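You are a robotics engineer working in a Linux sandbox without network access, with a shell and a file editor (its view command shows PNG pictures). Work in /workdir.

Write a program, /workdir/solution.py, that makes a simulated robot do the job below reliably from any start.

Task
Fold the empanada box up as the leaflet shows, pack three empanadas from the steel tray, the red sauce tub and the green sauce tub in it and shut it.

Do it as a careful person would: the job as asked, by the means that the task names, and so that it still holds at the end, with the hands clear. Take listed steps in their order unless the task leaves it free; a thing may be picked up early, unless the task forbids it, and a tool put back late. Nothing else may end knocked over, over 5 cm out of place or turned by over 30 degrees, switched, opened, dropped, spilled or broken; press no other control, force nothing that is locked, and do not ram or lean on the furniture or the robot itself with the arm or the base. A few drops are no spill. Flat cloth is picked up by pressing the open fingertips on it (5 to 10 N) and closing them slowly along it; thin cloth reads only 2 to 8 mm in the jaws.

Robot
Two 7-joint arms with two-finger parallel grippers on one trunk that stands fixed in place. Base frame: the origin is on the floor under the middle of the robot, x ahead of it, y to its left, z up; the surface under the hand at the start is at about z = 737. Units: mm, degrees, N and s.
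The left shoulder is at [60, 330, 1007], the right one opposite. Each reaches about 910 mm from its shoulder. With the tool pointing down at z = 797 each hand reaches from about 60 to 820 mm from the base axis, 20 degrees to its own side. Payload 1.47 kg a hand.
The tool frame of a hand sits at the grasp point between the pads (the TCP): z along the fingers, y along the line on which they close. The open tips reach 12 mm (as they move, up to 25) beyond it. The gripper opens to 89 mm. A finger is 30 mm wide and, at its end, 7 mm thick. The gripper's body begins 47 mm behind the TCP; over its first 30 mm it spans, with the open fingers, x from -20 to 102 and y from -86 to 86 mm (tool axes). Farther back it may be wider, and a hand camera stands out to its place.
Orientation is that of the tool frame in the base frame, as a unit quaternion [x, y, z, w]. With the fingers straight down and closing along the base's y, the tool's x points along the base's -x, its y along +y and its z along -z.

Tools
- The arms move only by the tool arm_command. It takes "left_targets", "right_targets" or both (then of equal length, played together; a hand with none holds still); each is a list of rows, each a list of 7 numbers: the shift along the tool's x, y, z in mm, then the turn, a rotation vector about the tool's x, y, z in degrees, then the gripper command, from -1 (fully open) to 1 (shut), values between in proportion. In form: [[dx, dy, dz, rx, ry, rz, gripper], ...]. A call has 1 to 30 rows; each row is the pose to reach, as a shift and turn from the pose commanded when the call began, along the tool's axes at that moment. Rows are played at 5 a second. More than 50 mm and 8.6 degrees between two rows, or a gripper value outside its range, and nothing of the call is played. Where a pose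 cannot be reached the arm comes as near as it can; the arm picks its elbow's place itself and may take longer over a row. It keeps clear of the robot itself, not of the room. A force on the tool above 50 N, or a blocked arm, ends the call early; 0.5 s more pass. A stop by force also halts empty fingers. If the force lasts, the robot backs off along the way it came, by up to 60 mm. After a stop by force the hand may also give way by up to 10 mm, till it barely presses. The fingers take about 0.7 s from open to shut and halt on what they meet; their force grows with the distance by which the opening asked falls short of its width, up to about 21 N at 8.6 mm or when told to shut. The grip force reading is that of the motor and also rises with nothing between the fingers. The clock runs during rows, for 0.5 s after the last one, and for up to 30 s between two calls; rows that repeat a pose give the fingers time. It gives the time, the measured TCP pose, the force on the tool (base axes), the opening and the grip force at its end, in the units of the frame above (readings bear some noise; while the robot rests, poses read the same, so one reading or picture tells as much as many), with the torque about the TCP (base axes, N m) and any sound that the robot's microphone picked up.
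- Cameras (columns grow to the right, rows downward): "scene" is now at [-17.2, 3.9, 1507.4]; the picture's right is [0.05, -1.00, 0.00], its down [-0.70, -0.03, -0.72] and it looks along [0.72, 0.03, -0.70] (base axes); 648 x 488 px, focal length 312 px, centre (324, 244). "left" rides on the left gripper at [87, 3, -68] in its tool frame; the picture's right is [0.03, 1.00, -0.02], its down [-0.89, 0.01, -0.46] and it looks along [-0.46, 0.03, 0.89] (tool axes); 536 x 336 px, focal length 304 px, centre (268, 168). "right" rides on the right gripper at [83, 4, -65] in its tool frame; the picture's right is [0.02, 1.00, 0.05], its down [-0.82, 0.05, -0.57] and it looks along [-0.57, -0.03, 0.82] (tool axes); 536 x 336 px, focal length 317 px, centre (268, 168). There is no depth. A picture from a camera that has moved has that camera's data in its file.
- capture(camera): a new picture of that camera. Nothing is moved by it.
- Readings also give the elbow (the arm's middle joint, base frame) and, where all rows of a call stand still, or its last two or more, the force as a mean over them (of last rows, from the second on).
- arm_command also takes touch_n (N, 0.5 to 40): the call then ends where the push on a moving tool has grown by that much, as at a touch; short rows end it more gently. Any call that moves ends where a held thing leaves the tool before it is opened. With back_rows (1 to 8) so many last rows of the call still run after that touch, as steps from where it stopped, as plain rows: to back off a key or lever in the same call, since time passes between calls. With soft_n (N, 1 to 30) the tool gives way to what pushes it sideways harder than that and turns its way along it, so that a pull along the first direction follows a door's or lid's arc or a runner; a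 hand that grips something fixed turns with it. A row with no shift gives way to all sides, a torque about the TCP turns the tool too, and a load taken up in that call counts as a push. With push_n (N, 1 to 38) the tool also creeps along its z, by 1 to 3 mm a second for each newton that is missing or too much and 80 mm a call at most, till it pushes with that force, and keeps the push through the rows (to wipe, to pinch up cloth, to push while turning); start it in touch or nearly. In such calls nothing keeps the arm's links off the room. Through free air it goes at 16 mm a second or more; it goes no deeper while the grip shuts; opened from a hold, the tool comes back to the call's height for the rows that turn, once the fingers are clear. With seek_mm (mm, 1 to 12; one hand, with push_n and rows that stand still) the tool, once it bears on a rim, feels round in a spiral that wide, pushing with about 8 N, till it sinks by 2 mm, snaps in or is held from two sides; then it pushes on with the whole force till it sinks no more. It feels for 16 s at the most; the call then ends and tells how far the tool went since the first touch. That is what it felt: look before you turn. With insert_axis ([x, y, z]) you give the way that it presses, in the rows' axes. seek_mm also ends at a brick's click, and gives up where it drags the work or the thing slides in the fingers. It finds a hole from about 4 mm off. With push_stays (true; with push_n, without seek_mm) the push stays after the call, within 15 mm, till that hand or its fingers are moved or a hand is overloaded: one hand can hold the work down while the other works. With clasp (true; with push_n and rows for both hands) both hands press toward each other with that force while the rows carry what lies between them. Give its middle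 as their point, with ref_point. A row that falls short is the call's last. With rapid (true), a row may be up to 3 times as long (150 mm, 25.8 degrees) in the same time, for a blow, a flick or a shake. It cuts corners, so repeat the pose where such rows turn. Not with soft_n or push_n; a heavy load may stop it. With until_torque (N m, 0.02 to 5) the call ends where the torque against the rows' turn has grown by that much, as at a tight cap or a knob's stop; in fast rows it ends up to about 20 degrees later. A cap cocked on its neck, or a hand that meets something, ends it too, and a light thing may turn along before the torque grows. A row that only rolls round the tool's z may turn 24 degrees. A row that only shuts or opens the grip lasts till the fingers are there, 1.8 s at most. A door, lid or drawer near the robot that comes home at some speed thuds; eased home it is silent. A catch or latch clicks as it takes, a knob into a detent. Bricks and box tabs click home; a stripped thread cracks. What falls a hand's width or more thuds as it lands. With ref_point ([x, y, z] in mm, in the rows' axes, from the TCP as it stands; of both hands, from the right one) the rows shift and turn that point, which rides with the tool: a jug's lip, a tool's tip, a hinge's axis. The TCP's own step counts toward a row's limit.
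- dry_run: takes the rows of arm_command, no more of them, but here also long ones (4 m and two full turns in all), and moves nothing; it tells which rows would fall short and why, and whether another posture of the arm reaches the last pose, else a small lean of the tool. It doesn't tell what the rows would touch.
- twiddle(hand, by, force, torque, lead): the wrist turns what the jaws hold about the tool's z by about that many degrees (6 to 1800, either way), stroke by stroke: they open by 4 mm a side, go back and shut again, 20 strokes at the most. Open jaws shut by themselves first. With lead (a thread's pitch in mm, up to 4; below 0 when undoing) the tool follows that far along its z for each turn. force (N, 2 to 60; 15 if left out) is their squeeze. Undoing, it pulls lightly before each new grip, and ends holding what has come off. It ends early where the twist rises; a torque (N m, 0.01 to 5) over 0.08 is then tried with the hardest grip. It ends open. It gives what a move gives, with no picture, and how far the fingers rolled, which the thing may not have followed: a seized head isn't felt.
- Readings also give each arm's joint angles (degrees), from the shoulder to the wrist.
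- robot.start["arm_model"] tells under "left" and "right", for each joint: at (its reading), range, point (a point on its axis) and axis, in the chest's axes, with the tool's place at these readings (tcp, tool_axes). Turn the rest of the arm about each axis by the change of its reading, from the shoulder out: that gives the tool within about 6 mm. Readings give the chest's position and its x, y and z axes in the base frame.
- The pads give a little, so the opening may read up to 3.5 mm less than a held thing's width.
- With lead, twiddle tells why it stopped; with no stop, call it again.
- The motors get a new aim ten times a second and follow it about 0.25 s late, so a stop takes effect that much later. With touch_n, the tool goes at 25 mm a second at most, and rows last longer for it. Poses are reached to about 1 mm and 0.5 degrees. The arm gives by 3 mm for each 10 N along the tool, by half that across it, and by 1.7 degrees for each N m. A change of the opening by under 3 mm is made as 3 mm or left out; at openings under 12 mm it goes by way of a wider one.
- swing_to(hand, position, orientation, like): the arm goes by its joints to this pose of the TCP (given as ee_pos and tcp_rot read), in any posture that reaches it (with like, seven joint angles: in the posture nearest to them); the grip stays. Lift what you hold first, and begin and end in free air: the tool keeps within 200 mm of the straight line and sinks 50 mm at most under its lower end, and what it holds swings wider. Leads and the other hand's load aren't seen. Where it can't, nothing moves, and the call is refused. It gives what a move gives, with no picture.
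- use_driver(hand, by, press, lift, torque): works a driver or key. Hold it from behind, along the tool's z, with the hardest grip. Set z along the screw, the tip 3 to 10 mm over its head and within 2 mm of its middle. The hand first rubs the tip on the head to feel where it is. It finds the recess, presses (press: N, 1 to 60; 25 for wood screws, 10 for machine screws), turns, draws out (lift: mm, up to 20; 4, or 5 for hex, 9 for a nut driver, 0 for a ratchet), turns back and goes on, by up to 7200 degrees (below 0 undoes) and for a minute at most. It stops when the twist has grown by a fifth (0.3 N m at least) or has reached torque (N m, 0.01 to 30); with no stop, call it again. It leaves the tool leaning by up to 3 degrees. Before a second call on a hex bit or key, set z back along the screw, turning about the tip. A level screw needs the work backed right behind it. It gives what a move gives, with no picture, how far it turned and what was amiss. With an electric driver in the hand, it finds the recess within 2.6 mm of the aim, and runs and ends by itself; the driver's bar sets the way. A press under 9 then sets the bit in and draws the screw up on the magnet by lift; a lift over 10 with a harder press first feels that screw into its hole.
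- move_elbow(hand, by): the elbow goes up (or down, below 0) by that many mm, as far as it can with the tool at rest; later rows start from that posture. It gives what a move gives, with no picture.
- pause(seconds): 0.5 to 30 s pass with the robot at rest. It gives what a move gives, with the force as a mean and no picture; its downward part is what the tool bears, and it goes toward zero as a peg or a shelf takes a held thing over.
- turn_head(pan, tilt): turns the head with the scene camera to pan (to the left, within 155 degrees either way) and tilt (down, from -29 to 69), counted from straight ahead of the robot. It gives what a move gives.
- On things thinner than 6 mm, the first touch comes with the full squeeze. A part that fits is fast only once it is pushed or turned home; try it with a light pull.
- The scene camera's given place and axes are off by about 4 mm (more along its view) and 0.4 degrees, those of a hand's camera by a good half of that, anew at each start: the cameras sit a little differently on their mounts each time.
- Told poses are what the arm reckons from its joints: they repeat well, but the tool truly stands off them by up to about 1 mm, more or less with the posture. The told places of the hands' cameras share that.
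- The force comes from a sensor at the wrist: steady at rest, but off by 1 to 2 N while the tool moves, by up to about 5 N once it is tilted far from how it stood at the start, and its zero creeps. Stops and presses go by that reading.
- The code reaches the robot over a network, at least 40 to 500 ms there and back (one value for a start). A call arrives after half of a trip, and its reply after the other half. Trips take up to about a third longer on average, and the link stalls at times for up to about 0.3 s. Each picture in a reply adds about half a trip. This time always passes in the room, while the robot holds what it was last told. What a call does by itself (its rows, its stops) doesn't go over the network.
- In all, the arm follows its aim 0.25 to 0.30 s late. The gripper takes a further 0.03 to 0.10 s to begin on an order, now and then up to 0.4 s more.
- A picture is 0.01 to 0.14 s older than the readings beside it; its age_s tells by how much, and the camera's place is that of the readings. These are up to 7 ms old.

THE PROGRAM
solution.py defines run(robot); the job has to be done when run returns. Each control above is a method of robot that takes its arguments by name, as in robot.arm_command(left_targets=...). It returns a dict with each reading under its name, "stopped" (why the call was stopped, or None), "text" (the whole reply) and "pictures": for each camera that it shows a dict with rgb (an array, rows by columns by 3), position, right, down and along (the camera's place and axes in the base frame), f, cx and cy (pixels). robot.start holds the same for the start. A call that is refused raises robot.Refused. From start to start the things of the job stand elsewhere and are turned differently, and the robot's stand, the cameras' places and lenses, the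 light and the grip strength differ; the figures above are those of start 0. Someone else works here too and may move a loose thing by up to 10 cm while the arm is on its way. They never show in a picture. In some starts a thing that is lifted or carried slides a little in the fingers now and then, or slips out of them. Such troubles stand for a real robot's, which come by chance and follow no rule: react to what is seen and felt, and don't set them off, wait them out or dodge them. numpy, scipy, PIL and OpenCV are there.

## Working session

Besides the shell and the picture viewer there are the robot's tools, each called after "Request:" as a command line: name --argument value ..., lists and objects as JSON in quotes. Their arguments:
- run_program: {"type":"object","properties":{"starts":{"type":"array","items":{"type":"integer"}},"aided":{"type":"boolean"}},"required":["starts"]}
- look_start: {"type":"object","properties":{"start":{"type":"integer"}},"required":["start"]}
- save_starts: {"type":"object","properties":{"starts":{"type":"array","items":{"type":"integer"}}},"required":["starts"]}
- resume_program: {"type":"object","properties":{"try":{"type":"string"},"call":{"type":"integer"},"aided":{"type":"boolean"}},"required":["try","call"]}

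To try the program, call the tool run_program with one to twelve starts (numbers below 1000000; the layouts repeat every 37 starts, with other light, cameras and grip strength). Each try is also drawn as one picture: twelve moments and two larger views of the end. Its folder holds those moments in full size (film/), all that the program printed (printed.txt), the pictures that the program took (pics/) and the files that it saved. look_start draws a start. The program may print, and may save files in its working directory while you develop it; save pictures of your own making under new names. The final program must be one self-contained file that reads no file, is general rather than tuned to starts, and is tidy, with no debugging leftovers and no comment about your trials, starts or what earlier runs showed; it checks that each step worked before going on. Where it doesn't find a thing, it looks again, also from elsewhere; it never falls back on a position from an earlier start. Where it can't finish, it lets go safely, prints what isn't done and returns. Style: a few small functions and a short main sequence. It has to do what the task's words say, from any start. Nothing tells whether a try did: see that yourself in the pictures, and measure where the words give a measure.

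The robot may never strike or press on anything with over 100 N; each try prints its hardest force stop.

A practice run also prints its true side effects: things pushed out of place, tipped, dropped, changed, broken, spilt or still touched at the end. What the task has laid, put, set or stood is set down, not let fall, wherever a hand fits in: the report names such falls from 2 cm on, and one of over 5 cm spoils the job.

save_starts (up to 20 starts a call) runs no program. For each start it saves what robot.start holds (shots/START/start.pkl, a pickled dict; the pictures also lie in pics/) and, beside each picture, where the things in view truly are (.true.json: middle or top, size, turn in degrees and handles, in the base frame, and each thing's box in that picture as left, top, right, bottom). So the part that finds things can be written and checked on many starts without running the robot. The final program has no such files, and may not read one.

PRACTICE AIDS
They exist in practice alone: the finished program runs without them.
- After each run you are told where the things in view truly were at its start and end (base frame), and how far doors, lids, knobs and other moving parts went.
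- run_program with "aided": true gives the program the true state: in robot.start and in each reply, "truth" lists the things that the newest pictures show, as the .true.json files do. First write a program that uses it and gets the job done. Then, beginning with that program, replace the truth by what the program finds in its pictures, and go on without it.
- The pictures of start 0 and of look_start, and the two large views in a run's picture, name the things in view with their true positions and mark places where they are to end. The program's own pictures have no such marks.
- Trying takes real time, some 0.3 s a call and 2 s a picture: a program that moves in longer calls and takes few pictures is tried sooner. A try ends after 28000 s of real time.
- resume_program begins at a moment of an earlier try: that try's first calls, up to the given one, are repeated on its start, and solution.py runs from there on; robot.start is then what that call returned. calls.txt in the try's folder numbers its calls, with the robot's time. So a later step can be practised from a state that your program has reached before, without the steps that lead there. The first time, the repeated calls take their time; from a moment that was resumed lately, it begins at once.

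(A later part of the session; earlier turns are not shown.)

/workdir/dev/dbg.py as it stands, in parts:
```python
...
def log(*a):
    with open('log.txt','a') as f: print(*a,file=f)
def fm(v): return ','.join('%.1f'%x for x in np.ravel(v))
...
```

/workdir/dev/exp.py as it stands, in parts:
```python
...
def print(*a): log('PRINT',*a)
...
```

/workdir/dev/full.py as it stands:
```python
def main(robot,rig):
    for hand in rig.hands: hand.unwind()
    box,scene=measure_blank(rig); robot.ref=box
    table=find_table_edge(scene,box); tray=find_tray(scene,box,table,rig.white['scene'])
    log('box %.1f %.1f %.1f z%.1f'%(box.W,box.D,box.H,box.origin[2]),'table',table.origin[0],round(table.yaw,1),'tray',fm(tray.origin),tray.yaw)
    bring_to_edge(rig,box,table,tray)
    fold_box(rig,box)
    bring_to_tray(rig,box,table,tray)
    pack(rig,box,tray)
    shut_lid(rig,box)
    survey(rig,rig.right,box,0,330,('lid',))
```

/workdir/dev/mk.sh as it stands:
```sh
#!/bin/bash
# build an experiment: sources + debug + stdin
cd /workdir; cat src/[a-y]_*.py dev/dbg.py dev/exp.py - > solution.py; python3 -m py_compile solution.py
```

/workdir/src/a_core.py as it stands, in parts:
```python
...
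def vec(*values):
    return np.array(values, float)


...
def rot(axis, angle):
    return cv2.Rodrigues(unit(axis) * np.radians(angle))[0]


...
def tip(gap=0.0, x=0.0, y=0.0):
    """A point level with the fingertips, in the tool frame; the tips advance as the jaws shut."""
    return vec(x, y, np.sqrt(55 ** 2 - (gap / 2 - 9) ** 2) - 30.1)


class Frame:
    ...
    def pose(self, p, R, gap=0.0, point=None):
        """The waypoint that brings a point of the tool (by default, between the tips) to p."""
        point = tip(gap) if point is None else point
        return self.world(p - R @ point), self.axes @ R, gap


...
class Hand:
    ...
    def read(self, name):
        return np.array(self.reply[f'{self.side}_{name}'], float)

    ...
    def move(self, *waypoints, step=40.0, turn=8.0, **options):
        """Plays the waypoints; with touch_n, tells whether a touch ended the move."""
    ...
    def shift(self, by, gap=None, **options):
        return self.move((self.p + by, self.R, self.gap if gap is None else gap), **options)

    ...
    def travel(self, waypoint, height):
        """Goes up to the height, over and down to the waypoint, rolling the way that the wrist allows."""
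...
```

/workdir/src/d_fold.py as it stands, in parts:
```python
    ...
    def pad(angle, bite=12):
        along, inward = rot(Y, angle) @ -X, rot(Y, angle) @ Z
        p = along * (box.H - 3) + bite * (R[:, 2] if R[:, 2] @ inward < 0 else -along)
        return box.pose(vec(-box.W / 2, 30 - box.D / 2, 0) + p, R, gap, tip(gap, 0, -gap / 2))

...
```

```bash
cd /workdir && cat src/c_find.py
```

```text
# ---------------------------------------------------------------- finding things by their colour

class Map:
    """A picture redrawn from straight above: columns along the base's x, rows along its y."""

    def __init__(self, view, middle, reach, step, white=1.0):
        self.corner, self.step = middle - vec(reach, reach, 0), step
        cells = np.stack(np.meshgrid(*[np.arange(2 * reach // step)] * 2), -1)
        self.points = self.world(cells)
        pixels = view.project(self.points)
        self.valid = (abs(pixels - view.centre) < view.centre - 1).all(-1)
        red, green, blue = cv2.split((pick(cv2.GaussianBlur(view.rgb, (0, 0), 0.7), pixels) + 8) / white)
        self.light = green * self.valid
        self.yellow, self.red = np.log((red + green) / 2 / blue) * self.valid, np.log(red / green) * self.valid

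    def world(self, cells):
        return self.corner + np.insert(np.asarray(cells, float), 2, 0, axis=-1) * self.step

    def cover(self, polygons):
        mask = np.zeros(self.light.shape, np.uint8)
        for corners in polygons:
            cv2.fillPoly(mask, [np.round((corners - self.corner)[:, :2] / self.step).astype(np.int32)], 1)
        return mask

    def match(self, evidence, polygons):
        """The frame in which these polygons, and not their surroundings, cover most of the evidence."""
        size = int(np.linalg.norm(np.vstack(polygons), axis=1).max() / self.step) + 6
        tries = []
        for yaw in range(-90, 90, 3):
            inside = np.zeros((2 * size + 1,) * 2, np.float32)
            for corners in polygons:
                cv2.fillPoly(inside, [np.round(corners @ rot(Z, yaw)[:2].T / self.step + size).astype(np.int32)], 1)
            around = grow(inside, 20 // self.step) - inside
            score = cv2.filter2D(evidence, -1, inside / inside.sum() - around / around.sum())
            _, best, _, cell = cv2.minMaxLoc(score)
            tries.append((best, yaw, cell))
        best, yaw, cell = max(tries)
        return Frame(self.world(cell), yaw) if best > 0.35 else None


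def grow(mask, radius):
    return cv2.dilate(mask, cv2.getStructuringElement(cv2.MORPH_ELLIPSE, (2 * radius + 1,) * 2))


def outline(box):
    return [panel[2] for panel in box.panels().values()]


def find_blank(view):
    """The flat blank, grey on the yellow wood, or None."""
    plan = Map(view, vec(500, 250, TABLE), 650, 5)
    usual = np.median(plan.light[100:-100, 100:-100])
    bright = plan.light > 0.7 * usual
    grey, wood = np.percentile(plan.yellow[70:-70, 70:-70][bright[70:-70, 70:-70]], (15, 80))
    evidence = np.clip(2 * (wood - plan.yellow) / (wood - grey) - 0.5, 0, 1) * bright
    frame = plan.match(evidence, outline(Box((0, 0, 0), 0)))
    if frame:
        boxes = [Box(frame.origin, frame.yaw, scale) for scale in (0.94, 1, 1.06)]
        scores = [fit(box, [view], dict(PLACE, **SIZE), (30, 25, 20, 15, 10, 6, 4)) for box in boxes]
        return boxes[np.argmax(scores)] if max(scores) > 0.6 else None


def card_colour(view, box):
    """What white looks like to a camera; taken in the shade, where the picture is not burnt out."""
    plan = Map(view, box.origin, 100, 4)
    points = plan.points.reshape(-1, 3)
    colours = pick(view.rgb, view.project(points[view.shows(points)])[None])[0]
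    return np.median(colours[colours.sum(1) <= np.percentile(colours.sum(1), 15)], 0) + 8


def find_table_edge(view, box):
    """A frame on the near edge of the table top, with x pointing onto the table."""
    x, y = np.meshgrid(np.arange(150, 520), np.arange(-250, 500, 6))
    tries = []
    for yaw in np.arange(-25, 25, 0.2):
        points = np.stack([x - y * sind(yaw), y * cosd(yaw), np.full(x.shape, box.origin[2])], -1)
        light = pick(view.lab[..., 0], view.project(points))
        rise = np.sqrt(np.maximum(light[:, 6:] - light[:, :-6] - 2, 0))
        score = (rise * light[:, 6:] ** 2).mean(0) * (x[0, 3:-3] > PLATFORM + 15)
        tries.append((score.max(), x[0, 3 + score.argmax()], yaw))
    _, x, yaw = max(tries)
    return Frame((x, 0, box.origin[2]), yaw)


def find_tray(view, box, table, white):
    """The tray's frame, with x along it: the patch on the table that is neither wood nor box."""
    plan = Map(view, table.world(vec(230, -100, 8)), 480, 3, white)
    depth = table.local(plan.points)[..., 0]
    clear = (depth > 0) & (depth < 520) & (plan.cover(outline(box)) == 0)
    wood = np.percentile(plan.yellow[clear & plan.valid], 70)
    other = np.clip(3 * abs(plan.yellow / wood - 1) - 1, 0, 1) * clear
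    return plan.match(other, [TRAY_CORNERS * 0.92])


class Item(Frame):
    """An empanada, with y toward its crimped rim, or a tub; the origin is under its middle."""

    def __init__(self, kind, origin, yaw, length, width):
        super().__init__(origin, yaw)
        self.kind, self.length, self.width = kind, length, width

    def rim(self):
        turn = np.arange(0, 360, 10)
        x, y = cosd(turn), sind(turn)
        if self.kind == 'empanada':
            y = np.where(y > 0, 1.8, 0.2) * y - 0.8
        return self.world(np.column_stack([x * self.length / 2, y * self.width / 2, 0 * x]))


def blobs(plan, mask, core):
    """Outlines of the mask's patches, parted where they touch; core is their least half width."""
    seeds = cv2.distanceTransform(mask.astype(np.uint8), cv2.DIST_L2, 5) * plan.step > core
    labels = cv2.distanceTransformWithLabels((~seeds).astype(np.uint8), cv2.DIST_L2, 5)[1]
    for label in np.unique(labels[seeds]):
        patch = (mask & (labels == label)).astype(np.uint8)
        yield max(cv2.findContours(patch, cv2.RETR_EXTERNAL, cv2.CHAIN_APPROX_NONE)[0], key=len)[:, 0]


def half_moons(plan, mask):
    for cells in blobs(plan, mask, 15):
        m = cv2.moments(cells)
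        frame = Frame(plan.world((m['m10'] / m['m00'], m['m01'] / m['m00'])) - 8 * Z,
                      heading((m['mu20'] - m['mu02'], 2 * m['mu11'])) / 2)
        rim = frame.local(plan.world(cells) - 8 * Z)
        (length, width, _), middle = np.ptp(rim, axis=0), (rim.min(0) + rim.max(0)) / 2
        flipped = rim[abs(rim[:, 0] - middle[0]) > 0.43 * length, 1].mean() > 0
        if 75 < length < 130 and 40 < width < 75 and m['m00'] > 0.65 * length * width:
            yield Item('empanada', frame.world(middle + (1.3 if flipped else -1.3) * Y), frame.yaw + 180 * flipped, length, width - 1.3)


def find_empanadas(view, floor, white):
    plan = Map(view, floor + 8 * Z, 330, 1, white)
    golden = (plan.yellow + plan.red) * (plan.red > 0) * (plan.red < 0.7)
    return max((list(half_moons(plan, golden > level)) for level in (0.42, 0.55, 0.32, 0.7)), key=len)


def find_tubs(view, floor, white):
    """Tubs show from above as a disc of colour in a white ring."""
    plan = Map(view, floor + TUB_HEIGHT * Z, 330, 1, white)
    for kind, mask in (('red tub', plan.red > 0.5), ('green tub', (plan.red < -0.12) & (plan.yellow > 0.2))):
        for cells in blobs(plan, mask, 10):
            cell, radius = cv2.minEnclosingCircle(cells)
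            ring = (cell + 1.22 * (cells - cell))[None]
            pale = (abs(pick(plan.red, ring)) < 0.2) & (pick(plan.light, ring) > 0.4)
            if radius < 22 and cv2.contourArea(cells) > 2.3 * radius ** 2 and pale.mean() > 0.7:
                size = (2 * radius + 1) / 0.68
                yield Item(kind, plan.world(cell) - TUB_HEIGHT * Z, 0, size, size)


# ---------------------------------------------------------------- looking

def look_for_blank(rig):
    """The blank and the head camera's picture of it."""
    for hand in rig.hands:
        hand.park()
    for pan, tilt in ((14, 52), (30, 48), (-5, 56)):
        rig.robot.turn_head(pan=pan, tilt=tilt)
        view = rig.view('scene')
        box = find_blank(view)
        if box:
            return box, view
    raise Failed('the blank was not found')


def measure_blank(rig):
    """Measures the blank from several sides, which also shows how the cameras sit on their mounts."""
    for _ in range(3):
        box, scene = look_for_blank(rig)
        views = [scene]
        for hand, spots in ((rig.right, ((-60, 340, 0), (-100, 230, -50), (-100, 230, 50))),
                            (rig.left, ((130, 360, 0), (60, 300, -70), (0, 260, 70)))):
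            for y, distance, turn in spots:
                with suppress(Failed):
                    hand.hover(box.world(y * Y), distance, turn)
                views.append(rig.view(hand.side))
            rig.right.park()
        corner = tip(0, -HALF_FINGER)
        rig.left.travel(box.pose(vec(0, box.D, 30), upright(-Y, 20, Y), 0, corner), TABLE + 120)
        rig.left.touch_down(55)
        box.origin = scene.locate(scene.project(box.origin), (rig.left.p + rig.left.R @ corner)[2] - CARD)
        fit(box, [scene], dict(PLACE, **SIZE))
        if fit(box, views, dict(PLACE, **SIZE), mounts=list(rig.error.values())) > 0.85:
            rig.white = {view.name: card_colour(view, box) for view in (scene, views[1], views[4])}
            return box, scene
        for error in rig.error.values():
            error[:] = 0
    raise Failed('the pictures of the blank did not agree')


def survey(rig, hand, box, y=0.0, distance=310, creases=()):
    """Finds the box again from above its point at y, and measures its creases, above all the named ones."""
    with suppress(Failed):
        hand.hover(box.world(vec(20, y, 0)), distance)
    views = [rig.view(hand.side), rig.view('scene')]
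    fit(box, views, PLACE, (25, 18, 12, 8, 5))
    bent = {name: 10 if name in creases else 3 for name, angle in box.angle.items() if angle and name not in ('top', 'inner')}
    return fit(box, views, dict(PLACE, **bent))
```

```bash
cd /workdir && cat src/d_fold.py src/e_pack.py
```

```text
# ---------------------------------------------------------------- moving and holding the box

def drag_flat(rig, box, *goals):
    """Slides the flat blank through the goal frames under one fingertip of each hand."""
    for hand, y, away in ((rig.left, box.D + box.H, Y), (rig.right, -box.D / 2 - box.H / 2, -Y)):
        hand.travel(box.pose(vec(0, y, 12), upright(-away, 20, away), 0, tip(0, -HALF_FINGER)), box.origin[2] + 90)
        hand.touch_down(20)
    places = [np.r_[box.origin, box.yaw]] * 4
    for goal in goals:
        way = np.r_[goal.origin, goal.yaw] - places[-1]
        places += list(places[-1] + np.linspace(0, way, 2 + int(max(np.linalg.norm(way[:3]) / 6, abs(way[3]) / 1.2)))[1:])
    rig.slide(*[[Frame(place[:3], place[3]).pose(box.local(hand.p), box.axes.T @ hand.R, 0, 0 * Z) for place in places]
                for hand in rig.hands], 7)
    box.origin, box.yaw = goals[-1].origin.copy(), goals[-1].yaw
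    for hand in rig.hands:
        hand.shift(8 * Z, step=4)


def clear_of_tray(table, tray, box, ahead):
    """How far along the table's edge the box must stay, if it reaches this far ahead of its middle."""
    rim = table.local(tray.world(np.linspace(TRAY_CORNERS, np.roll(TRAY_CORNERS, 1, 0), 30).reshape(-1, 3)))
    return rim[rim[:, 0] < box.W + 2 * box.H + 20, 1].max(initial=-300) + ahead + 20


def bring_to_edge(rig, box, table, tray):
    """Lays the blank along the table's edge, so that a finger can get under its near side."""
    along = max(clear_of_tray(table, tray, box, box.D / 2 + 2 * box.H + 7), table.local(vec(420, 190, 0))[1])
    room = table.world(vec(0, along - 60, 0))[0] - PLATFORM
    overhang = np.clip(room - 30, 14, 22)
    goal = Frame(table.world(vec(box.W / 2 + box.H - overhang, along, 0)), table.yaw)
    for _ in range(5):
        x, y, _ = table.local(box.origin)
        hook = -table.local(box.world(vec(-box.W / 2 - box.H, 30 - box.D / 2, 0)))[0]
        if abs(hook - overhang) < 6 and abs(box.yaw - table.yaw) < 3.5 and -15 < y - along < 30:
            return
        if y < along - 15:
            drag_flat(rig, box, Frame(table.world(vec(x, along, 0)), box.yaw), goal)
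        else:
            drag_flat(rig, box, Frame(goal.world((y - along) * Y), goal.yaw), goal)
        survey(rig, rig.right, box, -40)
    raise Failed("the blank did not come to the table's edge")


def pin(hand, box):
    """Holds the blank down by its base with the shut fingers."""
    hand.travel(box.pose(vec(10, box.D / 2 - 40, 12), upright(X, 15, Y)), box.origin[2] + 100)
    hand.touch_down(20)
    hand.press(30)
    for _ in range(4):
        force = hand.read('wrist_force')
        if np.linalg.norm(force[:2]) < 4 and force[2] > 22:
            break
        hand.press(30, 0.55 * force * vec(1, 1, 0))


def side_hold(box):
    """Where and how the left hand grips the near side."""
    return vec(-box.W / 2, 40, 18), upright(Y, 8, Y)


def front_hold(box):
    """Where and how the right hand grips the rolled front wall."""
    return vec(0, 2.5 - box.D / 2, 14), upright(X)


def hold_side(left, box):
    if not left.holds:
        left.travel(box.pose(*side_hold(box), 50, tip()), box.origin[2] + 115)
        left.pinch('near side')


def hold_front(right, box):
    if not right.holds:
        right.travel(box.pose(*front_hold(box), 40, tip()), box.origin[2] + 115)
        right.pinch('front wall', 8)


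def tip_back(left, box, start, end):
    """Tips the blank, held by its near side, about the lid's crease."""
    left.move(*[box.pitched(-angle, box.D / 2 + box.H).pose(*side_hold(box)) for angle in np.linspace(start, end, 11)])


# ---------------------------------------------------------------- the leaflet's steps

def fold_near_side(rig, box, overbend):
    """The left hand pins the base; one pad of the right hand lifts the overhanging side and lays it over."""
    right, R, gap = rig.right, rot(X, 20) @ upright(Y, 18, -X), 70
    pin(rig.left, box)
    survey(rig, right, box, -90)

    def pad(angle, bite=12):
        along, inward = rot(Y, angle) @ -X, rot(Y, angle) @ Z
        p = along * (box.H - 3) + bite * (R[:, 2] if R[:, 2] @ inward < 0 else -along)
        return box.pose(vec(-box.W / 2, 30 - box.D / 2, 0) + p, R, gap, tip(gap, 0, -gap / 2))

    start = max(box.angle['near side'] - 30, 0)
    p = pad(start, 2)[0]
    right.travel((p + 25 * Z, box.axes @ R, gap), box.origin[2] + 120)
    right.shift(-25 * Z, step=8)
    right.move(pad(start), step=3)
    right.move(*[pad(angle) for angle in np.r_[start:40:3, np.linspace(max(start, 40), overbend, 15)]])
    right.dwell()
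    right.move(*[pad(angle) for angle in np.linspace(overbend, 55, 12)])
    right.shift(80 * Z)
    rig.left.shift(30 * Z, step=10)


def roll_panel(hand, frame, crease, axis, spot, R, start, overbend):
    """Pinches a panel at a spot, rolls it about its crease, waits for the crease to set and lets go."""
    def holding(angle, gap=0.0):
        return frame.pose(crease + rot(axis, angle) @ spot, rot(axis, angle) @ R, gap, tip())

    hand.move(holding(start, hand.gap), step=15)
    hand.pinch('panel')
    hand.move(*[holding(angle) for angle in np.linspace(start, overbend, 30)])
    hand.dwell()
    hand.move(*[holding(angle) for angle in np.linspace(overbend, 0.62 * overbend, 12)])
    hand.release()


def approach(hand, frame, crease, axis, spot, R, start, height):
    """Brings the open jaws in line with a panel, just short of it."""
    turn = rot(axis, start)
    hand.travel(frame.pose(crease + turn @ (spot - 60 * R[:, 2]), turn @ R, 56), height)


def fold_far_side(rig, box, overbend):
    """With the blank tipped up, the right hand takes the far side by its front ear and rolls it over."""
    hinge = (box.pitched(-21, box.D / 2 + box.H), vec(box.W / 2, 0, 1), -Y,
             vec(box.H - 16, -box.D / 2 - 25, 0), upright(X, 90, -Y), box.angle['far side'])
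    approach(rig.right, *hinge, box.origin[2] + 190)
    hold_side(rig.left, box)
    tip_back(rig.left, box, 0, 21)
    roll_panel(rig.right, *hinge, overbend + 4)
    tip_back(rig.left, box, 21, 0)


def fold_ear(rig, box, overbend, side, end):
    """One finger sweeps the ear inward while the other backs the side wall."""
    if end < 0:
        hold_side(rig.left, box)
        hand, R = rig.right, upright(Y, 35, -Y)
    else:
        hold_front(rig.right, box)
        hand, R = rig.left, upright(Y, 5, Y)
    corner = vec(side * box.W / 2, end * (box.D / 2 - CARD), box.H - 26)

    def finger(angle):
        inward = 44 * sind(angle) + 1
        gap = max(inward + 2, 13)
        return box.pose(corner + vec(-side * inward, end * 44 * cosd(angle), 0), R, gap,
                        tip(gap, -end * HALF_FINGER, -side * gap / 2))

    hand.travel(finger(-55), box.origin[2] + 130)
    hand.move(*[finger(angle) for angle in np.r_[-55, np.linspace(45, overbend, 14)]], step=9)
    hand.dwell()
    hand.move(*[finger(angle) for angle in np.linspace(overbend, 60, 8)])
    hand.shift(70 * Z, step=20)


def roll_front(rig, box, _):
    """Raises the front wall with the back of a finger, rolls it over the ears and pinches it home."""
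    right, H, crease = rig.right, box.H, vec(0, -box.D / 2, 0)

    def pusher(y, z, lean, gap):
        return box.pose(crease + vec(0, y, z), upright(X, lean, -Y), gap, tip(gap, 0, -gap / 2 - 7))

    def backer(z, lean, gap):
        return box.pose(crease + vec(0, -1, z), upright(X, lean, -Y), gap, tip(gap, 0, gap / 2))

    right.travel(pusher(-2 * H - 15, 56, 45, 0), box.origin[2] + 160)
    hold_side(rig.left, box)
    tip_back(rig.left, box, 0, 15)
    right.move(pusher(-2 * H + 24, 56, 45, 0), step=10)
    tip_back(rig.left, box, 15, 0)
    r = 2 * H - 12
    way = [pusher(-r * cosd(a), r * sind(a), np.interp(a, (50, 90), (45, 25)), np.interp(a, (50, 90), (0, 42)))
           for a in np.arange(42, 91, 6)]
    way += [pusher(3 + (H - 19) * cosd(a), H + 2 + (H - 19) * sind(a), 25, 42) for a in np.arange(75, -1, -15)]
    way += [backer(H - 24, 20, 40), backer(H - 28, 12, 38), backer(H - 32, 5, 34), backer(14, 0, 26), backer(14, 0, 13)]
    right.move(*way, step=8)
    right.move(box.pose(*front_hold(box)))
    right.pinch('front wall', 8)
    rig.left.release()
    box.angle.update(front=90.0, top=85.0)


def raise_back(rig, box, _):
    """Tips the box forward, gets a finger under the lid and pushes the back wall upright."""
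    left, H, length = rig.left, box.H, box.D + 2 * box.H - 13

    def pusher(y, z):
        return box.pose(vec(0, box.D / 2 + y, z), upright(X, 45, Y), 0, tip(0, 0, 7))

    tipped = [box.pitched(angle, -box.D / 2).pose(*front_hold(box)) for angle in np.linspace(0, 25, 11)]
    way = [pusher(r * cosd(a), r * sind(a)) for a in np.arange(19, 80, 5)
           for r in [length - np.interp(a, (45, 80), (18, 50))]] + [pusher(20, 2 * H), pusher(-3, H - 8)]
    left.travel(pusher(length + 25, length * sind(18)), box.origin[2] + 260)
    hold_front(rig.right, box)
    rig.right.move(*tipped)
    left.move(way[0], step=10)
    rig.right.move(*tipped[::-1])
    left.move(*way, step=12)
    left.dwell()
    left.move(*way[:1:-1], step=15)
    left.shift(box.axes @ vec(0, 50, 0))
    box.angle['lid'] = 15.0


def lid_frame(box):
    """Origin on the lid's crease, y along the lid, z out of its inner face."""
    return Frame(box.panels()['lid'][1], box.yaw, box.angle['back'] + box.angle['lid'])


def fold_wing(rig, box, overbend, side):
    """Takes a wing by its front end and rolls it over onto the lid."""
    hinge = (lid_frame(box), vec(side * (box.W / 2 - 4), box.D - 42, 0), -side * Y, side * (box.H - 20) * X,
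             rot(Z, 30 * (side < 0)) @ upright(X, 90, Y), box.angle[f'{SIDES[side]} wing'])
    hold_front(rig.right, box)
    approach(rig.left, *hinge, box.origin[2] + 300)
    roll_panel(rig.left, *hinge, overbend + 5)


def fold_flap(rig, box, overbend):
    """Takes the flap by its edge and folds it in; it must stay springy, to hold the lid shut."""
    hinge = lid_frame(box), (box.D - 7) * Y, X, (box.H - 30) * Y, upright(X, 90, Y), box.angle['flap']
    hold_front(rig.right, box)
    approach(rig.left, *hinge, box.origin[2] + 300)
    roll_panel(rig.left, *hinge, overbend + 3)


def fold(rig, box, name, aim, action, *args):
    """Bends a crease past its aim until it springs back to it, looking after each go."""
    at_back = name in ('inner', 'flap') or 'back' in name or 'wing' in name
    hand, y, distance = (rig.left, 60, 340) if at_back else (rig.right, -70, 310)
    if name in ('back', 'flap') or 'wing' in name:
        y, distance = box.D, 440
    overbend = aim / 0.6
    action(rig, box, overbend, *args)
    box.angle[name] = float(aim)
    survey(rig, hand, box, y, distance, (name, 'lid', 'back', 'flap'))


def fold_box(rig, box):
    fold(rig, box, 'near side', 86, fold_near_side)
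    fold(rig, box, 'far side', 88, fold_far_side)
    for side in (1, -1):
        fold(rig, box, f'{SIDES[side]} front ear', 82, fold_ear, side, -1)
    fold(rig, box, 'inner', 95, roll_front)
    for side in (1, -1):
        fold(rig, box, f'{SIDES[side]} back ear', 90, fold_ear, side, 1)
    fold(rig, box, 'back', 30, raise_back)
    for side in (1, -1):
        fold(rig, box, f'{SIDES[side]} wing', 90, fold_wing, side)
    fold(rig, box, 'flap', 55, fold_flap)


# ---------------------------------------------------------------- packing

def bring_to_tray(rig, box, table, tray):
    """Draws the box toward the tray by its front wall, into easy reach of the right hand."""
    rig.left.park()
    hold_front(rig.right, box)
    along = max(clear_of_tray(table, tray, box, box.D / 2 + 30), table.local(vec(420, 90, 0))[1])
    box.origin = box.origin + min(along - table.local(box.origin)[1], 0) * table.axes @ Y
    rig.right.move(box.pose(*front_hold(box)), step=10)
    rig.right.release()


def food_under(rig, spot, distance):
    """The empanadas and tubs that the right hand's camera sees from above a spot."""
    with suppress(Failed):
        rig.right.hover(spot, distance)
    view, white = rig.view('right'), rig.white['right']
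    return [*find_empanadas(view, spot, white), *find_tubs(view, spot, white)]


def is_packed(box, item):
    return (abs(box.local(item.origin)[:2]) < vec(box.W, box.D) / 2 - 15).all()


def distance(a, b):
    return np.linalg.norm(a.origin[:2] - b.origin[:2])


def finger_room(item, others, tray):
    """The free way beyond an item's two gripping faces, toward its -y and its +y."""
    rims = [other.rim() for other in others if distance(other, item) > 25]
    if item.kind == 'empanada':
        rims += list(tray.world(0.8 * np.linspace(TRAY_CORNERS, np.roll(TRAY_CORNERS, 1, 0), 30)))
    x, y, _ = item.local(np.vstack([np.empty((0, 3)), *rims])).T
    return [max((way * y)[(abs(x) < 19) & (way * y > 0)].min(initial=80) - item.width / 2, 0) for way in (-1, 1)]


def choose(rig, box, tray, kind):
    """Finds the unpacked item of a kind that is easiest to grip, and the room beside it."""
    middle = tray.origin * vec(1, 1, 0) + (box.origin[2] + 4) * Z
    for offset in ((0, 0), (0, 150), (130, 0), (-130, 0), (0, -150)):
        items = [item for item in food_under(rig, middle + vec(*offset, 0), 350) if not is_packed(box, item)]
        wanted = [item for item in items if item.kind == kind]
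        if wanted:
            rough = max(wanted, key=lambda item: sum(finger_room(item, items, tray)))
            close = [item for item in food_under(rig, rough.origin, 220) if not is_packed(box, item)]
            others = close + [item for item in items if all(distance(item, seen) > 25 for seen in close)]
            for item in close:
                if item.kind == kind and distance(item, rough) < 25:
                    return item, others
    raise Failed(f'no {kind} was found')


def berth(box, item, packed):
    """Where an item is to lie: empanadas along the sides and the front, tubs in the room between them."""
    w, d, r = box.W / 2, box.D / 2, item.width / 2
    if item.kind == 'empanada':
        x, y = w - 16 - r, d - 8 - item.length / 2
        spots = [Frame(box.world(p), box.yaw + yaw) for p, yaw in
                 ((vec(x, y, CARD), 90), (vec(-x, y, CARD), -90), (vec(0, 21 + r - d, CARD), 0))]
        return max(spots, key=lambda spot: min([60] + [distance(spot, other) for other in packed]))
    spots = box.world([(x, y, CARD) for x in np.linspace(r + 30 - w, w - r - 30, 25)
                       for y in np.linspace(r + 18 - d, d - r - 7, 35)])
    free = np.min([[-cv2.pointPolygonTest(other.rim()[:, :2].astype(np.float32), spot[:2], True) - r + 3
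                    for spot in spots] for other in packed], 0)
    if item.kind != FOOD[-1]:
        apart = np.linalg.norm(spots[:, None] - spots, axis=2) - 2 * r
        free = np.minimum(free, np.minimum(apart, free).max(1))
    return Frame(spots[free.argmax()], box.yaw + 90)


def take(right, item, R, room):
    """Grips an item gently across its y; an empanada is first eased away from its neighbour."""
    tight = 1 if room[1] < room[0] else -1

    def jaws(near, far, z):
        """Pads this far beyond the item's tight and roomy faces, tips this high."""
        return item.pose(vec(0, tight * (near - far) / 2, z), R, item.width + near + far)

    way = [jaws(6, 6, 40), jaws(6, 6, 15)]
    draw = 0
    if item.kind == 'empanada':
        draw = max(min(18 - min(room), max(room) - 19), 0)
        first = np.clip((min(room) - 7) / 2, 0, 4)
        way = [jaws(first, draw + 4, z) for z in (40, 16)]
        if min(room) < 18:
            way += [jaws(-3 - draw, draw + 4, 13), jaws(10 - draw, draw + 4, 13)]
        way += [jaws(3.5 - draw, draw + 4, z) for z in (13, 3)]
    right.travel(way[0], item.origin[2] + 100)
    if right.move(*way[1:], step=4, touch_n=3):
        raise Failed(f'a finger did not get down beside the {item.kind}')
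    squeeze = 4 if item.kind == 'empanada' else 8
    right.move((right.p, right.R, item.width - squeeze), (right.p, right.R, item.width - squeeze))
    for _ in range(3):
        if right.read('grip_force') > 2.5 and right.opening() > right.gap + 1:
            right.holds = item.kind
            right.shift(35 * Z, step=9)
            return Frame(item.world(-tight * draw * Y), item.yaw)
        right.shift(0, right.gap - 3)
    raise Failed(f'the {item.kind} was not between the fingers')


def put(right, box, item, held, grip, goal):
    """Sets the held item down; an empanada rim first, so that the knuckles lean away from the wall."""
    lean = -15 if item.kind == 'empanada' else 0
    p, R, gap = goal.pitched(lean, item.width / 2).pose(*grip, right.gap, 0 * Z)
    right.travel((p + 36 * Z, R, gap), box.origin[2] + box.H + 10 + grip[0][2])
    right.touch_down(42, 2)
    right.release(6, 60)


def pack(rig, box, tray):
    """Brings over what the box still lacks, looking into it after each item."""
    for _ in range(len(FOOD) + 7):
        survey(rig, rig.right, box, 15, 330)
        packed = [item for item in food_under(rig, box.world(vec(20, 15, CARD)), 328) if is_packed(box, item)]
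        kinds = [item.kind for item in packed]
        lacking = [kind for kind in FOOD if kinds.count(kind) < FOOD.count(kind)]
        if not lacking:
            return
        try:
            item, others = choose(rig, box, tray, lacking[0])
            goal = berth(box, item, packed)
            ways = []
            for item.yaw in [item.yaw] if item.kind == 'empanada' else range(0, 360, 15):
                room = finger_room(item, others, tray)
                for R in (upright(X), upright(-X)):
                    roll = max(abs(rig.right.wrist_roll(*frame.pose(0, R)[:2])) for frame in (item, goal))
                    ways.append((min(*room, 25) - roll / 20, item.yaw, R, room))
            _, item.yaw, R, room = max(ways, key=lambda way: way[0])
            held = take(rig.right, item, R, room)
            put(rig.right, box, item, held, (held.local(rig.right.p - 35 * Z), R), goal)
        except Failed as trouble:
            print(f'Trying again: {trouble}')
            rig.let_go()
    raise Failed(f'the box still lacks: {", ".join(sorted(set(lacking)))}')


# ---------------------------------------------------------------- shutting

def span(box, front, back):
    """The waypoint that puts the two fingertips on two points of the box's middle plane."""
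    line = back - front
    return box.pose((front + back) / 2, upright(X, heading(line[1:]), -Y), np.linalg.norm(line))


def shut_lid(rig, box):
    """The left hand stands the back wall up and lowers the lid; the right hand tucks the flap in."""
    left, right = rig.hands
    hinge, lid, flap = vec(0, box.D / 2 + 1, box.H + 3), box.D - 6, box.H - 6

    def on_lid(angle, far):
        return hinge + rot(X, angle) @ Z * far

    def straddle(angle, back=0.0):
        """One finger on the back wall, the other on the lid."""
        low = np.interp(angle, (36, 90), (14, 24))
        far = np.sqrt(80 ** 2 - (low * sind(angle)) ** 2) - low * cosd(angle)
        return span(box, on_lid(angle, far) + back * Y, hinge - low * Z + back * Y)

    def cup(height, inset):
        """One finger holds the lid's edge at this height over the walls, the other bends the flap."""
        angle = np.degrees(np.arccos(height / lid))
        edge = on_lid(angle, lid)
        down = np.sqrt(max((flap - 14) ** 2 - (edge[1] + box.D / 2 - inset) ** 2, 0))
        return span(box, vec(0, inset - box.D / 2, max(edge[2] - down, box.H + 11)), on_lid(angle, lid - 28))

    right.travel(box.pose(vec(0, -box.D / 2 - 2, box.H - 12), upright(X, 55, -Y), 0, tip(0, 0, -7)), box.origin[2] + 150)
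    left.travel(straddle(36, box.D + 40), box.origin[2] + 320)
    left.move(straddle(36), step=14)
    left.move(*[straddle(angle) for angle in np.linspace(36, 72, 13)])
    right.shift(box.axes @ vec(0, -50, 0))
    right.travel(cup(flap + 35, -22), box.origin[2] + box.H + 130)
    right.move(*[cup(*at) for at in ((flap + 12, -14), (flap + 12, -8), (flap + 12, 2), (flap + 12, 16), (flap, 15),
                                     (flap - 15, 11), (15, 6), (10, -15), (-1, -15))], step=5, turn=4)
    right.dwell()
    right.shift(50 * Z, step=8)
    left.release(0)
    box.angle.update(back=88.0, lid=92.0, flap=88.0)
```

```bash
cd /workdir && python3 - <<'E'
s=open('dev/dbg.py').read()
s=s.replace("print(*a,file=f)","f.write(' '.join(map(str,a))+'\\n')")
open('dev/dbg.py','w').write(s)
E
dev/mk.sh < dev/full.py; cat dev/last.sh dev/pics.sh dev/off.py
```

```text
#!/bin/bash
for d in $(ls -d /workdir/runs/*/ | sort -V | tail -${1:-1}); do echo $d; cat $d/log.txt; done
#!/bin/bash
cd /workdir; d=$(ls -d runs/*/ | sort -V | tail -1)
python3 dev/mont.py pics/a.png ${1:-3} ${2:-0.8} 0 $(ls $d/pics/*.png | grep -v 000_ | grep "${3:-.}")
# offline helpers
import glob,pickle,sys,time
for f in sorted(glob.glob('/workdir/src/[a-y]_*.py')): exec(compile(open(f).read(),f,'exec'))
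np.set_printoptions(precision=1,suppress=True,linewidth=220)
def caps(run):
    o=[]
    with open(f'/workdir/runs/{run}/caps.pkl','rb') as f:
        while True:
            try: o.append(pickle.load(f))
            except EOFError: return o
def tru(r): return {t['name'].replace('empanada box','').strip() or 'box':t for t in r.get('truth') or []}
def montage(ims,cols,out='/workdir/pics/a.png',scale=1):
    h=max(i.shape[0] for i in ims); w=max(i.shape[1] for i in ims)
    ims=[np.pad(i if i.ndim==3 else np.dstack([i]*3),((0,h-i.shape[0]),(0,w-i.shape[1]),(0,0))) for i in ims]
    while len(ims)%cols: ims.append(ims[0]*0)
    m=np.vstack([np.hstack(ims[i:i+cols]) for i in range(0,len(ims),cols)])[...,::-1].astype('u1')
    cv2.imwrite(out,cv2.resize(m,None,fx=scale,fy=scale,interpolation=cv2.INTER_AREA))
def view_of(r,err):
    k=list(r['pictures'])[0]; p=r['pictures'][k]
    if 'left_ee_pos' not in r:
        r=dict(r)
        for h in SHOULDER:
            q,R=SHOULDER[h]*vec(1,1.8,1)+vec(260,0,110),upright(X)
            if h==k: side=unit(np.cross(Z,p['right'])*-1); side=unit(np.cross(Z,p['right'])); R=upright(side,20,-side); q=p['position']-R@vec(85,2,-67)
            r.update({h+'_ee_pos':q,h+'_tcp_rot':Rotation.from_matrix(R).as_quat(),h+'_finger_gap':89,h+'_elbow':SHOULDER[h]*vec(-1,1.31,1.25)})
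    return View(p,k,err[k],dict(left=r,right=r))
def views_of(C,err): return [view_of(r,err) for n,t,r in C]
def errs(): return {k:np.zeros(6) for k in('scene','left','right')}
def draw(box,v,z=2,crop=True):
    im=cv2.resize(v.rgb,None,fx=z,fy=z,interpolation=cv2.INTER_CUBIC).clip(0,255).astype('u1'); e=Edges(box,v); P=box.panels()
    at=v.project(e.points(P)); f,a,w=e.search(P,2); m=abs(((at-f)*a).sum(1))
    for p,s,ww,mm in zip(at,e.seen,w,m):
        if s: cv2.circle(im,tuple(int(x) for x in (p*z-.5)*16),int(16*1.3),(0,160,0) if ww>.4 and mm<1.5 else (255,0,0),-1,cv2.LINE_AA,4)
    if crop and v.name=='scene':
        c=(at.mean(0)*z).astype(int); x0=max(0,c[0]-int(134*z)); y0=max(0,c[1]-int(84*z)); im=im[y0:y0+int(168*z),x0:x0+int(268*z)]
    return im
```

Request:
run_program --starts '[0]' --aided true

```text
start 0: the program ran to its end; ended at 175 s after 95 calls; force stops 0; side effects: the hand isn't clear of eb box; picture: runs/045_start0/film.png
truly, at the start (base frame, mm): empanada box middle [548.0, 227.0, 738.0], turned -10.0 degrees; empanada middle [579.0, -161.0, 755.0], turned -111.0 degrees; empanada box inside top [548.0, 228.0, 739.0], turned -10.0 degrees; empanada middle [715.0, -198.0, 755.0], turned -110.0 degrees; empanada middle [636.0, -212.0, 755.0], turned -120.0 degrees; sauce tub middle [495.0, -203.0, 755.0], turned -88.0 degrees; sauce tub middle [521.0, -99.0, 755.0], turned -156.0 degrees; empanada box left side middle [416.0, 249.0, 738.0], turned to 0.0 degrees (shut 90.0, open 0.0); empanada box left front ear middle [396.0, 128.0, 738.0], turned to -0.0 degrees (shut 90.0, open 0.0); empanada box front wall middle [527.0, 104.0, 738.0], turned to -0.0 degrees (shut 90.0, open 0.0); empanada box wall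 top middle [522.0, 74.0, 738.0], turned to -0.0 degrees (shut 90.0, open 0.0); empanada box inner wall middle [516.0, 45.0, 738.0], turned to -0.0 degrees (shut 90.0, open 0.0); steel tray middle [615.0, -180.0, 743.0], turned -104.0 degrees; empanada box left back ear middle [437.0, 370.0, 738.0], turned to 0.0 degrees (shut 90.0, open 0.0); empanada box back wall middle [569.0, 349.0, 738.0], turned to -0.0 degrees (shut 90.0, open 0.0); empanada box right side middle [679.0, 204.0, 738.0], turned to 0.0 degrees (shut 90.0, open 0.0)
truly, at the end (base frame, mm): empanada box middle [474.0, 204.0, 738.0], turned 9.0 degrees; empanada middle [579.0, -161.0, 755.0], turned -111.0 degrees; empanada box inside top [474.0, 205.0, 739.0], turned 9.0 degrees; empanada middle [715.0, -198.0, 755.0], turned -110.0 degrees; empanada middle [636.0, -212.0, 755.0], turned -120.0 degrees; sauce tub middle [495.0, -203.0, 755.0], turned -88.0 degrees; sauce tub middle [521.0, -99.0, 755.0], turned -156.0 degrees; empanada box left side middle [342.0, 183.0, 738.0], turned to 0.0 degrees (shut 90.0, open 0.0); empanada box left back ear middle [323.0, 304.0, 738.0], turned to 0.2 degrees (shut 90.0, open 0.0); empanada box back wall middle [454.0, 327.0, 738.0], turned to 0.0 degrees (shut 90.0, open 0.0); empanada box right front ear middle [625.0, 104.0, 738.0], turned to 0.0 degrees (shut 90.0, open 0.0); empanada box left front ear middle [362.0, 62.0, 738.0], turned to 0.1 degrees (shut 90.0, open 0.0); empanada box inner wall middle [503.0, 22.0, 738.0], turned to 0.0 degrees (shut 90.0, open 0.0); empanada box wall top middle [498.0, 51.0, 738.0], turned to 0.1 degrees (shut 90.0, open 0.0); empanada box front wall middle [494.0, 82.0, 738.0], turned to 0.0 degrees (shut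 90.0, open 0.0); empanada box left lid wing middle [312.0, 430.0, 738.0], turned to 0.0 degrees (shut 90.0, open 0.0)
truly, parts that move: empanada box left side turns from 90 (shut) to 0 (open) degrees: 0 at the start, 0 to 0 on the way, 0 at the end; empanada box left front ear turns from 90 (shut) to 0 (open) degrees: -0 at the start, -0 to 0.1 on the way, 0.1 at the end; empanada box front wall turns from 90 (shut) to 0 (open) degrees: -0 at the start, -0 to -0 on the way, 0 at the end; empanada box wall top turns from 90 (shut) to 0 (open) degrees: -0 at the start, -0 to 0.1 on the way, 0.1 at the end; empanada box inner wall turns from 90 (shut) to 0 (open) degrees: -0 at the start, -0 to -0 on the way, 0 at the end; empanada box left back ear turns from 90 (shut) to 0 (open) degrees: 0 at the start, 0 to 0.2 on the way, 0.2 at the end; empanada box back wall turns from 90 (shut) to 0 (open) degrees: -0 at the start, -0 to -0 on the way, 0 at the end; empanada box right side turns from 90 (shut) to 0 (open) degrees: 0 at the start, 0 to 0 on the way, 0 at the end
```

```bash
cd /workdir && dev/last.sh
```

```text
/workdir/runs/045_start0/
box 210.0 190.7 56.0 z736.9 table 367.0 11.4 tray 615.2,-181.6,744.9 -18
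96 #51 survey q0.99 at(484,205,4) err(-0.1,0.3,0.0)
116 #64 survey q1.00 at(475,202,8) err(0.0,-0.0,-0.3)
130 #73 survey q0.94 at(476,202,8) err(0.2,0.8,-0.2)
163 #87 survey q0.68 at(474,204,9) err(0.1,0.6,-0.1) ns=79/0CHEAT
#92 FAIL main:1223 > fold_box:930 > fold:923 > fold_far_side:816 > hold_side:753 > pinch:1204 > pinch:188 Failed('the left hand did not get hold of the near side')
left [363. 230. 779.] J [-102.   14.  111.  162.  -15.   21.  123.] F [0.6 0.2 0. ]
right [645.  50. 864.] J [-27.  87.  78.  81. -13.  44.   5.] F [ 0.3 -0.4  0.6]
174 #95 look end box(474,204,738)y9 t0
pinches [0.0]
```

View /workdir/runs/045_start0/film.png

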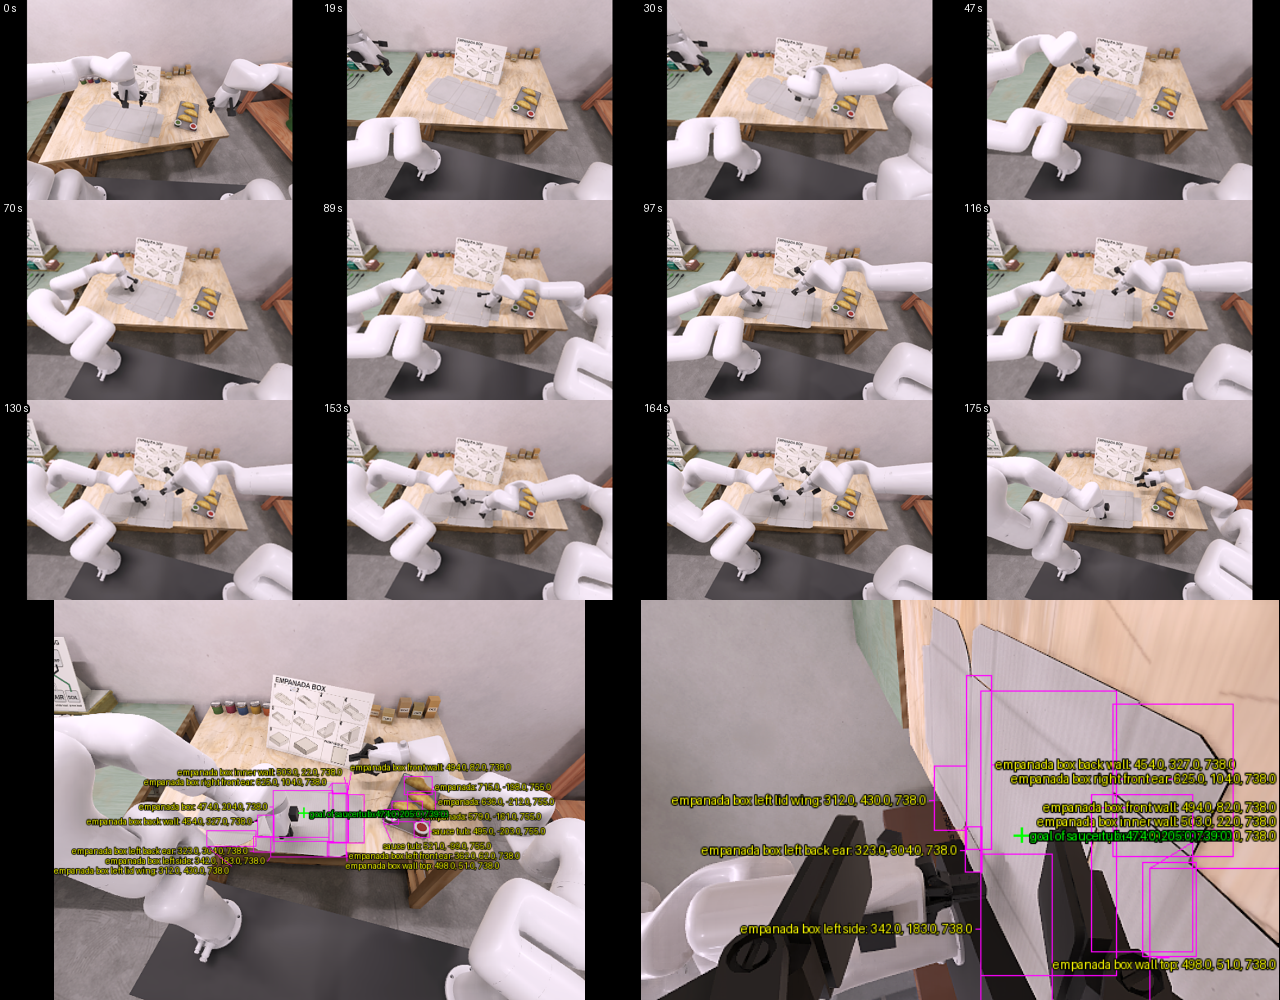

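```bash
cd /workdir && grep -n "def " runs/030_start0/solution.py | head -80; sed -n '/^def fold_near_side/,/^def fold_far/p;/^def raise_near/,/^def /p' runs/030_start0/solution.py; sed -n 64,95p runs/045_start0/calls.txt | cut -c1-200
```

```text
24:def vec(*values):
28:def unit(v):
32:def sind(angle):
36:def cosd(angle):
40:def wrap(angle):
44:def heading(v):
48:def rot(axis, angle):
52:def rotvec(R):
56:def upright(camera, lean=0.0, toward=X):
62:def yaw_and_tilt(R):
70:def tip(gap=0.0, x=0.0, y=0.0):
75:def spare_reach(side, p, R):
85:    def __init__(self, origin, yaw, pitch=0.0):
89:    def axes(self):
92:    def pitched(self, angle, y):
96:    def world(self, p):
99:    def local(self, p):
102:    def pose(self, p, R, gap=0.0, point=None):
113:    def __init__(self, robot, side):
119:    def read(self, name):
122:    def measured(self):
125:    def opening(self):
128:    def force(self):
131:    def tare(self):
134:    def wait(self, seconds=0.5):
137:    def steps(self, waypoints, step, turn):
147:    def rows(self, waypoints):
152:    def arrive(self, reply, waypoint, pushed=False):
164:    def move(self, *waypoints, step=40.0, turn=8.0, **options):
174:    def shift(self, by, gap=None, **options):
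177:    def grip(self, gap):
180:    def travel(self, waypoint, height):
195:    def unwind(self):
202:    def touch_down(self, depth, force=3.0):
206:    def press(self, force, slide=0):
211:    def picture(self):
215:def move_together(left, right, left_way, right_way, **options):
228:def pin(hand, box, spot, R):
242:def carried(hand, box, origin, yaw):
248:def drag_flat(left, right, box, goal):
262:def pad_arc(box, crease, out, R, gap, angles, bite=14.0):
278:def side_hold(box):
283:def tip_back(left, box, start, end):
290:def fold_far_side(left, right, box):
309:def fold_ear(hand, box, side, end, R, overbend=150):
323:def roll_front(left, right, box):
327:    def pusher(y, z, lean, gap):
330:    def backer(z, lean, gap):
351:def log(*a):
353:def fm(v): return ','.join('%.1f'%x for x in np.ravel(v))
355:    def __init__(s,robot):
358:    def take(s,r):
364:    def news(s):
372:    def note(s,*a): log('%.0f'%s.t,*a,s.news())
373:    def __getattr__(s,name):
375:        def g(**kw):
388:    def look(s,tag=''):
390:    def true_frame(s):
393:def setup(robot):
398:def retrue(robot,box):
400:def run(robot):
405:def main(robot,left,right,box):
406:    def J(): log('J',left.read('joint angles').round(),left.read('elbow'),right.read('joint angles').round(),right.read('elbow'))
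64 116.2 s capture
65 120.0 s arm_command
66 121.3 s arm_command
67 123.0 s arm_command
68 125.3 s arm_command
69 127.6 s arm_command
70 129.1 s arm_command
71 130.0 s arm_command
72 130.2 s capture
73 130.4 s capture
74 133.0 s arm_command
75 134.3 s arm_command
76 136.4 s arm_command
77 137.9 s arm_command
78 142.6 s arm_command
79 145.1 s arm_command
80 152.7 s pause
81 155.8 s arm_command
82 157.7 s arm_command
83 159.0 s arm_command
84 162.3 s arm_command
85 163.2 s arm_command
86 163.3 s capture
87 163.6 s capture
88 166.9 s arm_command
89 168.2 s arm_command
90 171.7 s arm_command
91 173.0 s arm_command
92 174.2 s arm_command
93 174.4 s capture
94 174.6 s capture
95 174.8 s capture
```

```bash
cd /workdir && sed -n '56,61p;228,277p;405,440p' runs/030_start0/solution.py
```

```text
def upright(camera, lean=0.0, toward=X):
    """Tool axes: fingers down, the camera on the given side, the wrist leant toward a direction."""
    camera = unit(camera)
    return rot(np.cross(Z, toward), lean) @ np.column_stack([camera, np.cross(camera, Z), -Z])


def pin(hand, box, spot, R):
    """Holds the blank down with the shut fingers of one hand."""
    corner = tip(0, -HALF_FINGER * np.sign(round(R[2, 0], 2)))
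    hand.travel(box.pose(spot + 14 * Z, R, 0, corner), box.origin[2] + 120)
    if not hand.touch_down(30):
        raise Failed('the blank was not felt under the hand')
    hand.press(30)
    for _ in range(4):
        drag = hand.force() * vec(1, 1, 0)
        if np.linalg.norm(drag) < 4 and hand.force()[2] > 22:
            break
        hand.press(30, 0.55 * drag)


def carried(hand, box, origin, yaw):
    """The waypoint of a hand that rides with the box to a new place."""
    turn = rot(Z, yaw - box.yaw)
    return origin + turn @ (hand.p - box.origin), turn @ hand.R, hand.gap


def drag_flat(left, right, box, goal):
    """Slides the flat blank to the goal frame under one fingertip of each hand."""
    for hand, y, away in ((right, -box.D / 2 - box.H / 2, -Y), (left, box.D + box.H, Y)):
        hand.travel(box.pose(vec(0, y, 16), upright(-away, 20, away), 0, tip(0, -HALF_FINGER)), box.origin[2] + 120)
        hand.touch_down(30)
    count = int(max(np.linalg.norm(goal.origin - box.origin) / 6, abs(goal.yaw - box.yaw) / 1.5)) + 1
    shares = np.r_[0, 0, 0, np.arange(count + 1) / count]
    places = [(box.origin + t * (goal.origin - box.origin), box.yaw + t * (goal.yaw - box.yaw)) for t in shares]
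    ways = [[carried(hand, box, *place) for place in places] for hand in (left, right)]
    move_together(left, right, *ways, push_n=7, insert_axis=(-left.R[2]).tolist())
    box.origin, box.yaw = goal.origin.copy(), goal.yaw
    move_together(left, right, *[[(hand.p + z * Z, hand.R, 0) for z in (5, 30, 70)] for hand in (left, right)])


def pad_arc(box, crease, out, R, gap, angles, bite=14.0):
    """Waypoints that swing a wall up and over with the pad of the outer one of the open fingers."""
    pad = tip(gap, 0, np.sign(R[:, 1] @ out) * gap / 2)
    way = []
    for angle in angles:
        along, inward = out * cosd(angle) + Z * sind(angle), Z * cosd(angle) - out * sind(angle)
        if R[:, 2] @ inward < 0:
            p = along * (box.H - 3) + bite * R[:, 2]
        else:
            p = along * (box.H - 3 - bite)
        way.append(box.pose(crease + p, R, gap, pad))
    return way




def main(robot,left,right,box):
    def J(): log('J',left.read('joint angles').round(),left.read('elbow'),right.read('joint angles').round(),right.read('elbow'))
    for h in (left,right):
        try: h.unwind()
        except robot.Refused as e: log(e)
    J(); robot.look()
    table=Frame((364.5,0,737),11.0)
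    goal=Frame(table.world(vec(box.W/2+box.H-20,215,0)),9)
    drag_flat(left,right,box,goal); J()
    robot.look('goal '+fm(goal.origin)); retrue(robot,box)
    pin(left,box,vec(10,box.D/2-40,0),upright(X,15,Y)); retrue(robot,box)
    R=rot(X,20)@upright(Y,18,-X); crease=vec(-box.W/2,-box.D/2+30,0)
    way=pad_arc(box,crease,-X,R,70,np.r_[0:40:3,40:139:7],12)
    p,R,g=way[0]; p=p-box.axes@X*10
    right.travel((p+25*Z,R,g),850); right.move((p,R,g),step=8); right.move(way[0],step=3)
    right.move(*way); J()
    right.wait(8); robot.look()
    right.move(*way[::-1][:13]); right.shift(80*Z); robot.look()
    left.shift(30*Z,step=10)
    fold_far_side(left,right,box); robot.look(); J()
    for s in (1,-1):
        fold_ear(right,box,s,-1,upright(X,30,-Y)); robot.look(); J()
    robot.verbose=True
    roll_front(left,right,box); robot.look(); J()
    right.grip(40); robot.look()
```

```bash
cd /workdir && python3 - <<'E'
s=open('src/d_fold.py').read()
old=s[s.index("    def pad(angle, bite=12):"):s.index("    right.move(*[pad(angle) for angle in np.r_[start:40:3")]
new='''    def pad(angle, off=0):
        along, inward = rot(Y, angle) @ -X, rot(Y, angle) @ Z
        p = along * (box.H - 3) + 12 * (R[:, 2] if R[:, 2] @ inward < 0 else -along)
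        return box.pose(vec(-box.W / 2, 30 - box.D / 2, 0) + p + off, R, gap, tip(gap, 0, -gap / 2))

    start = max(box.angle['near side'] - 30, 0)
    right.travel(pad(start, vec(-10, 0, 25)), box.origin[2] + 120)
    right.shift(-25 * Z, step=8)
    right.move(pad(start), step=3)
'''
s=s.replace(old,new)
open('src/d_fold.py','w').write(s)
E
dev/mk.sh < dev/full.py
```

```text
(no output)
```

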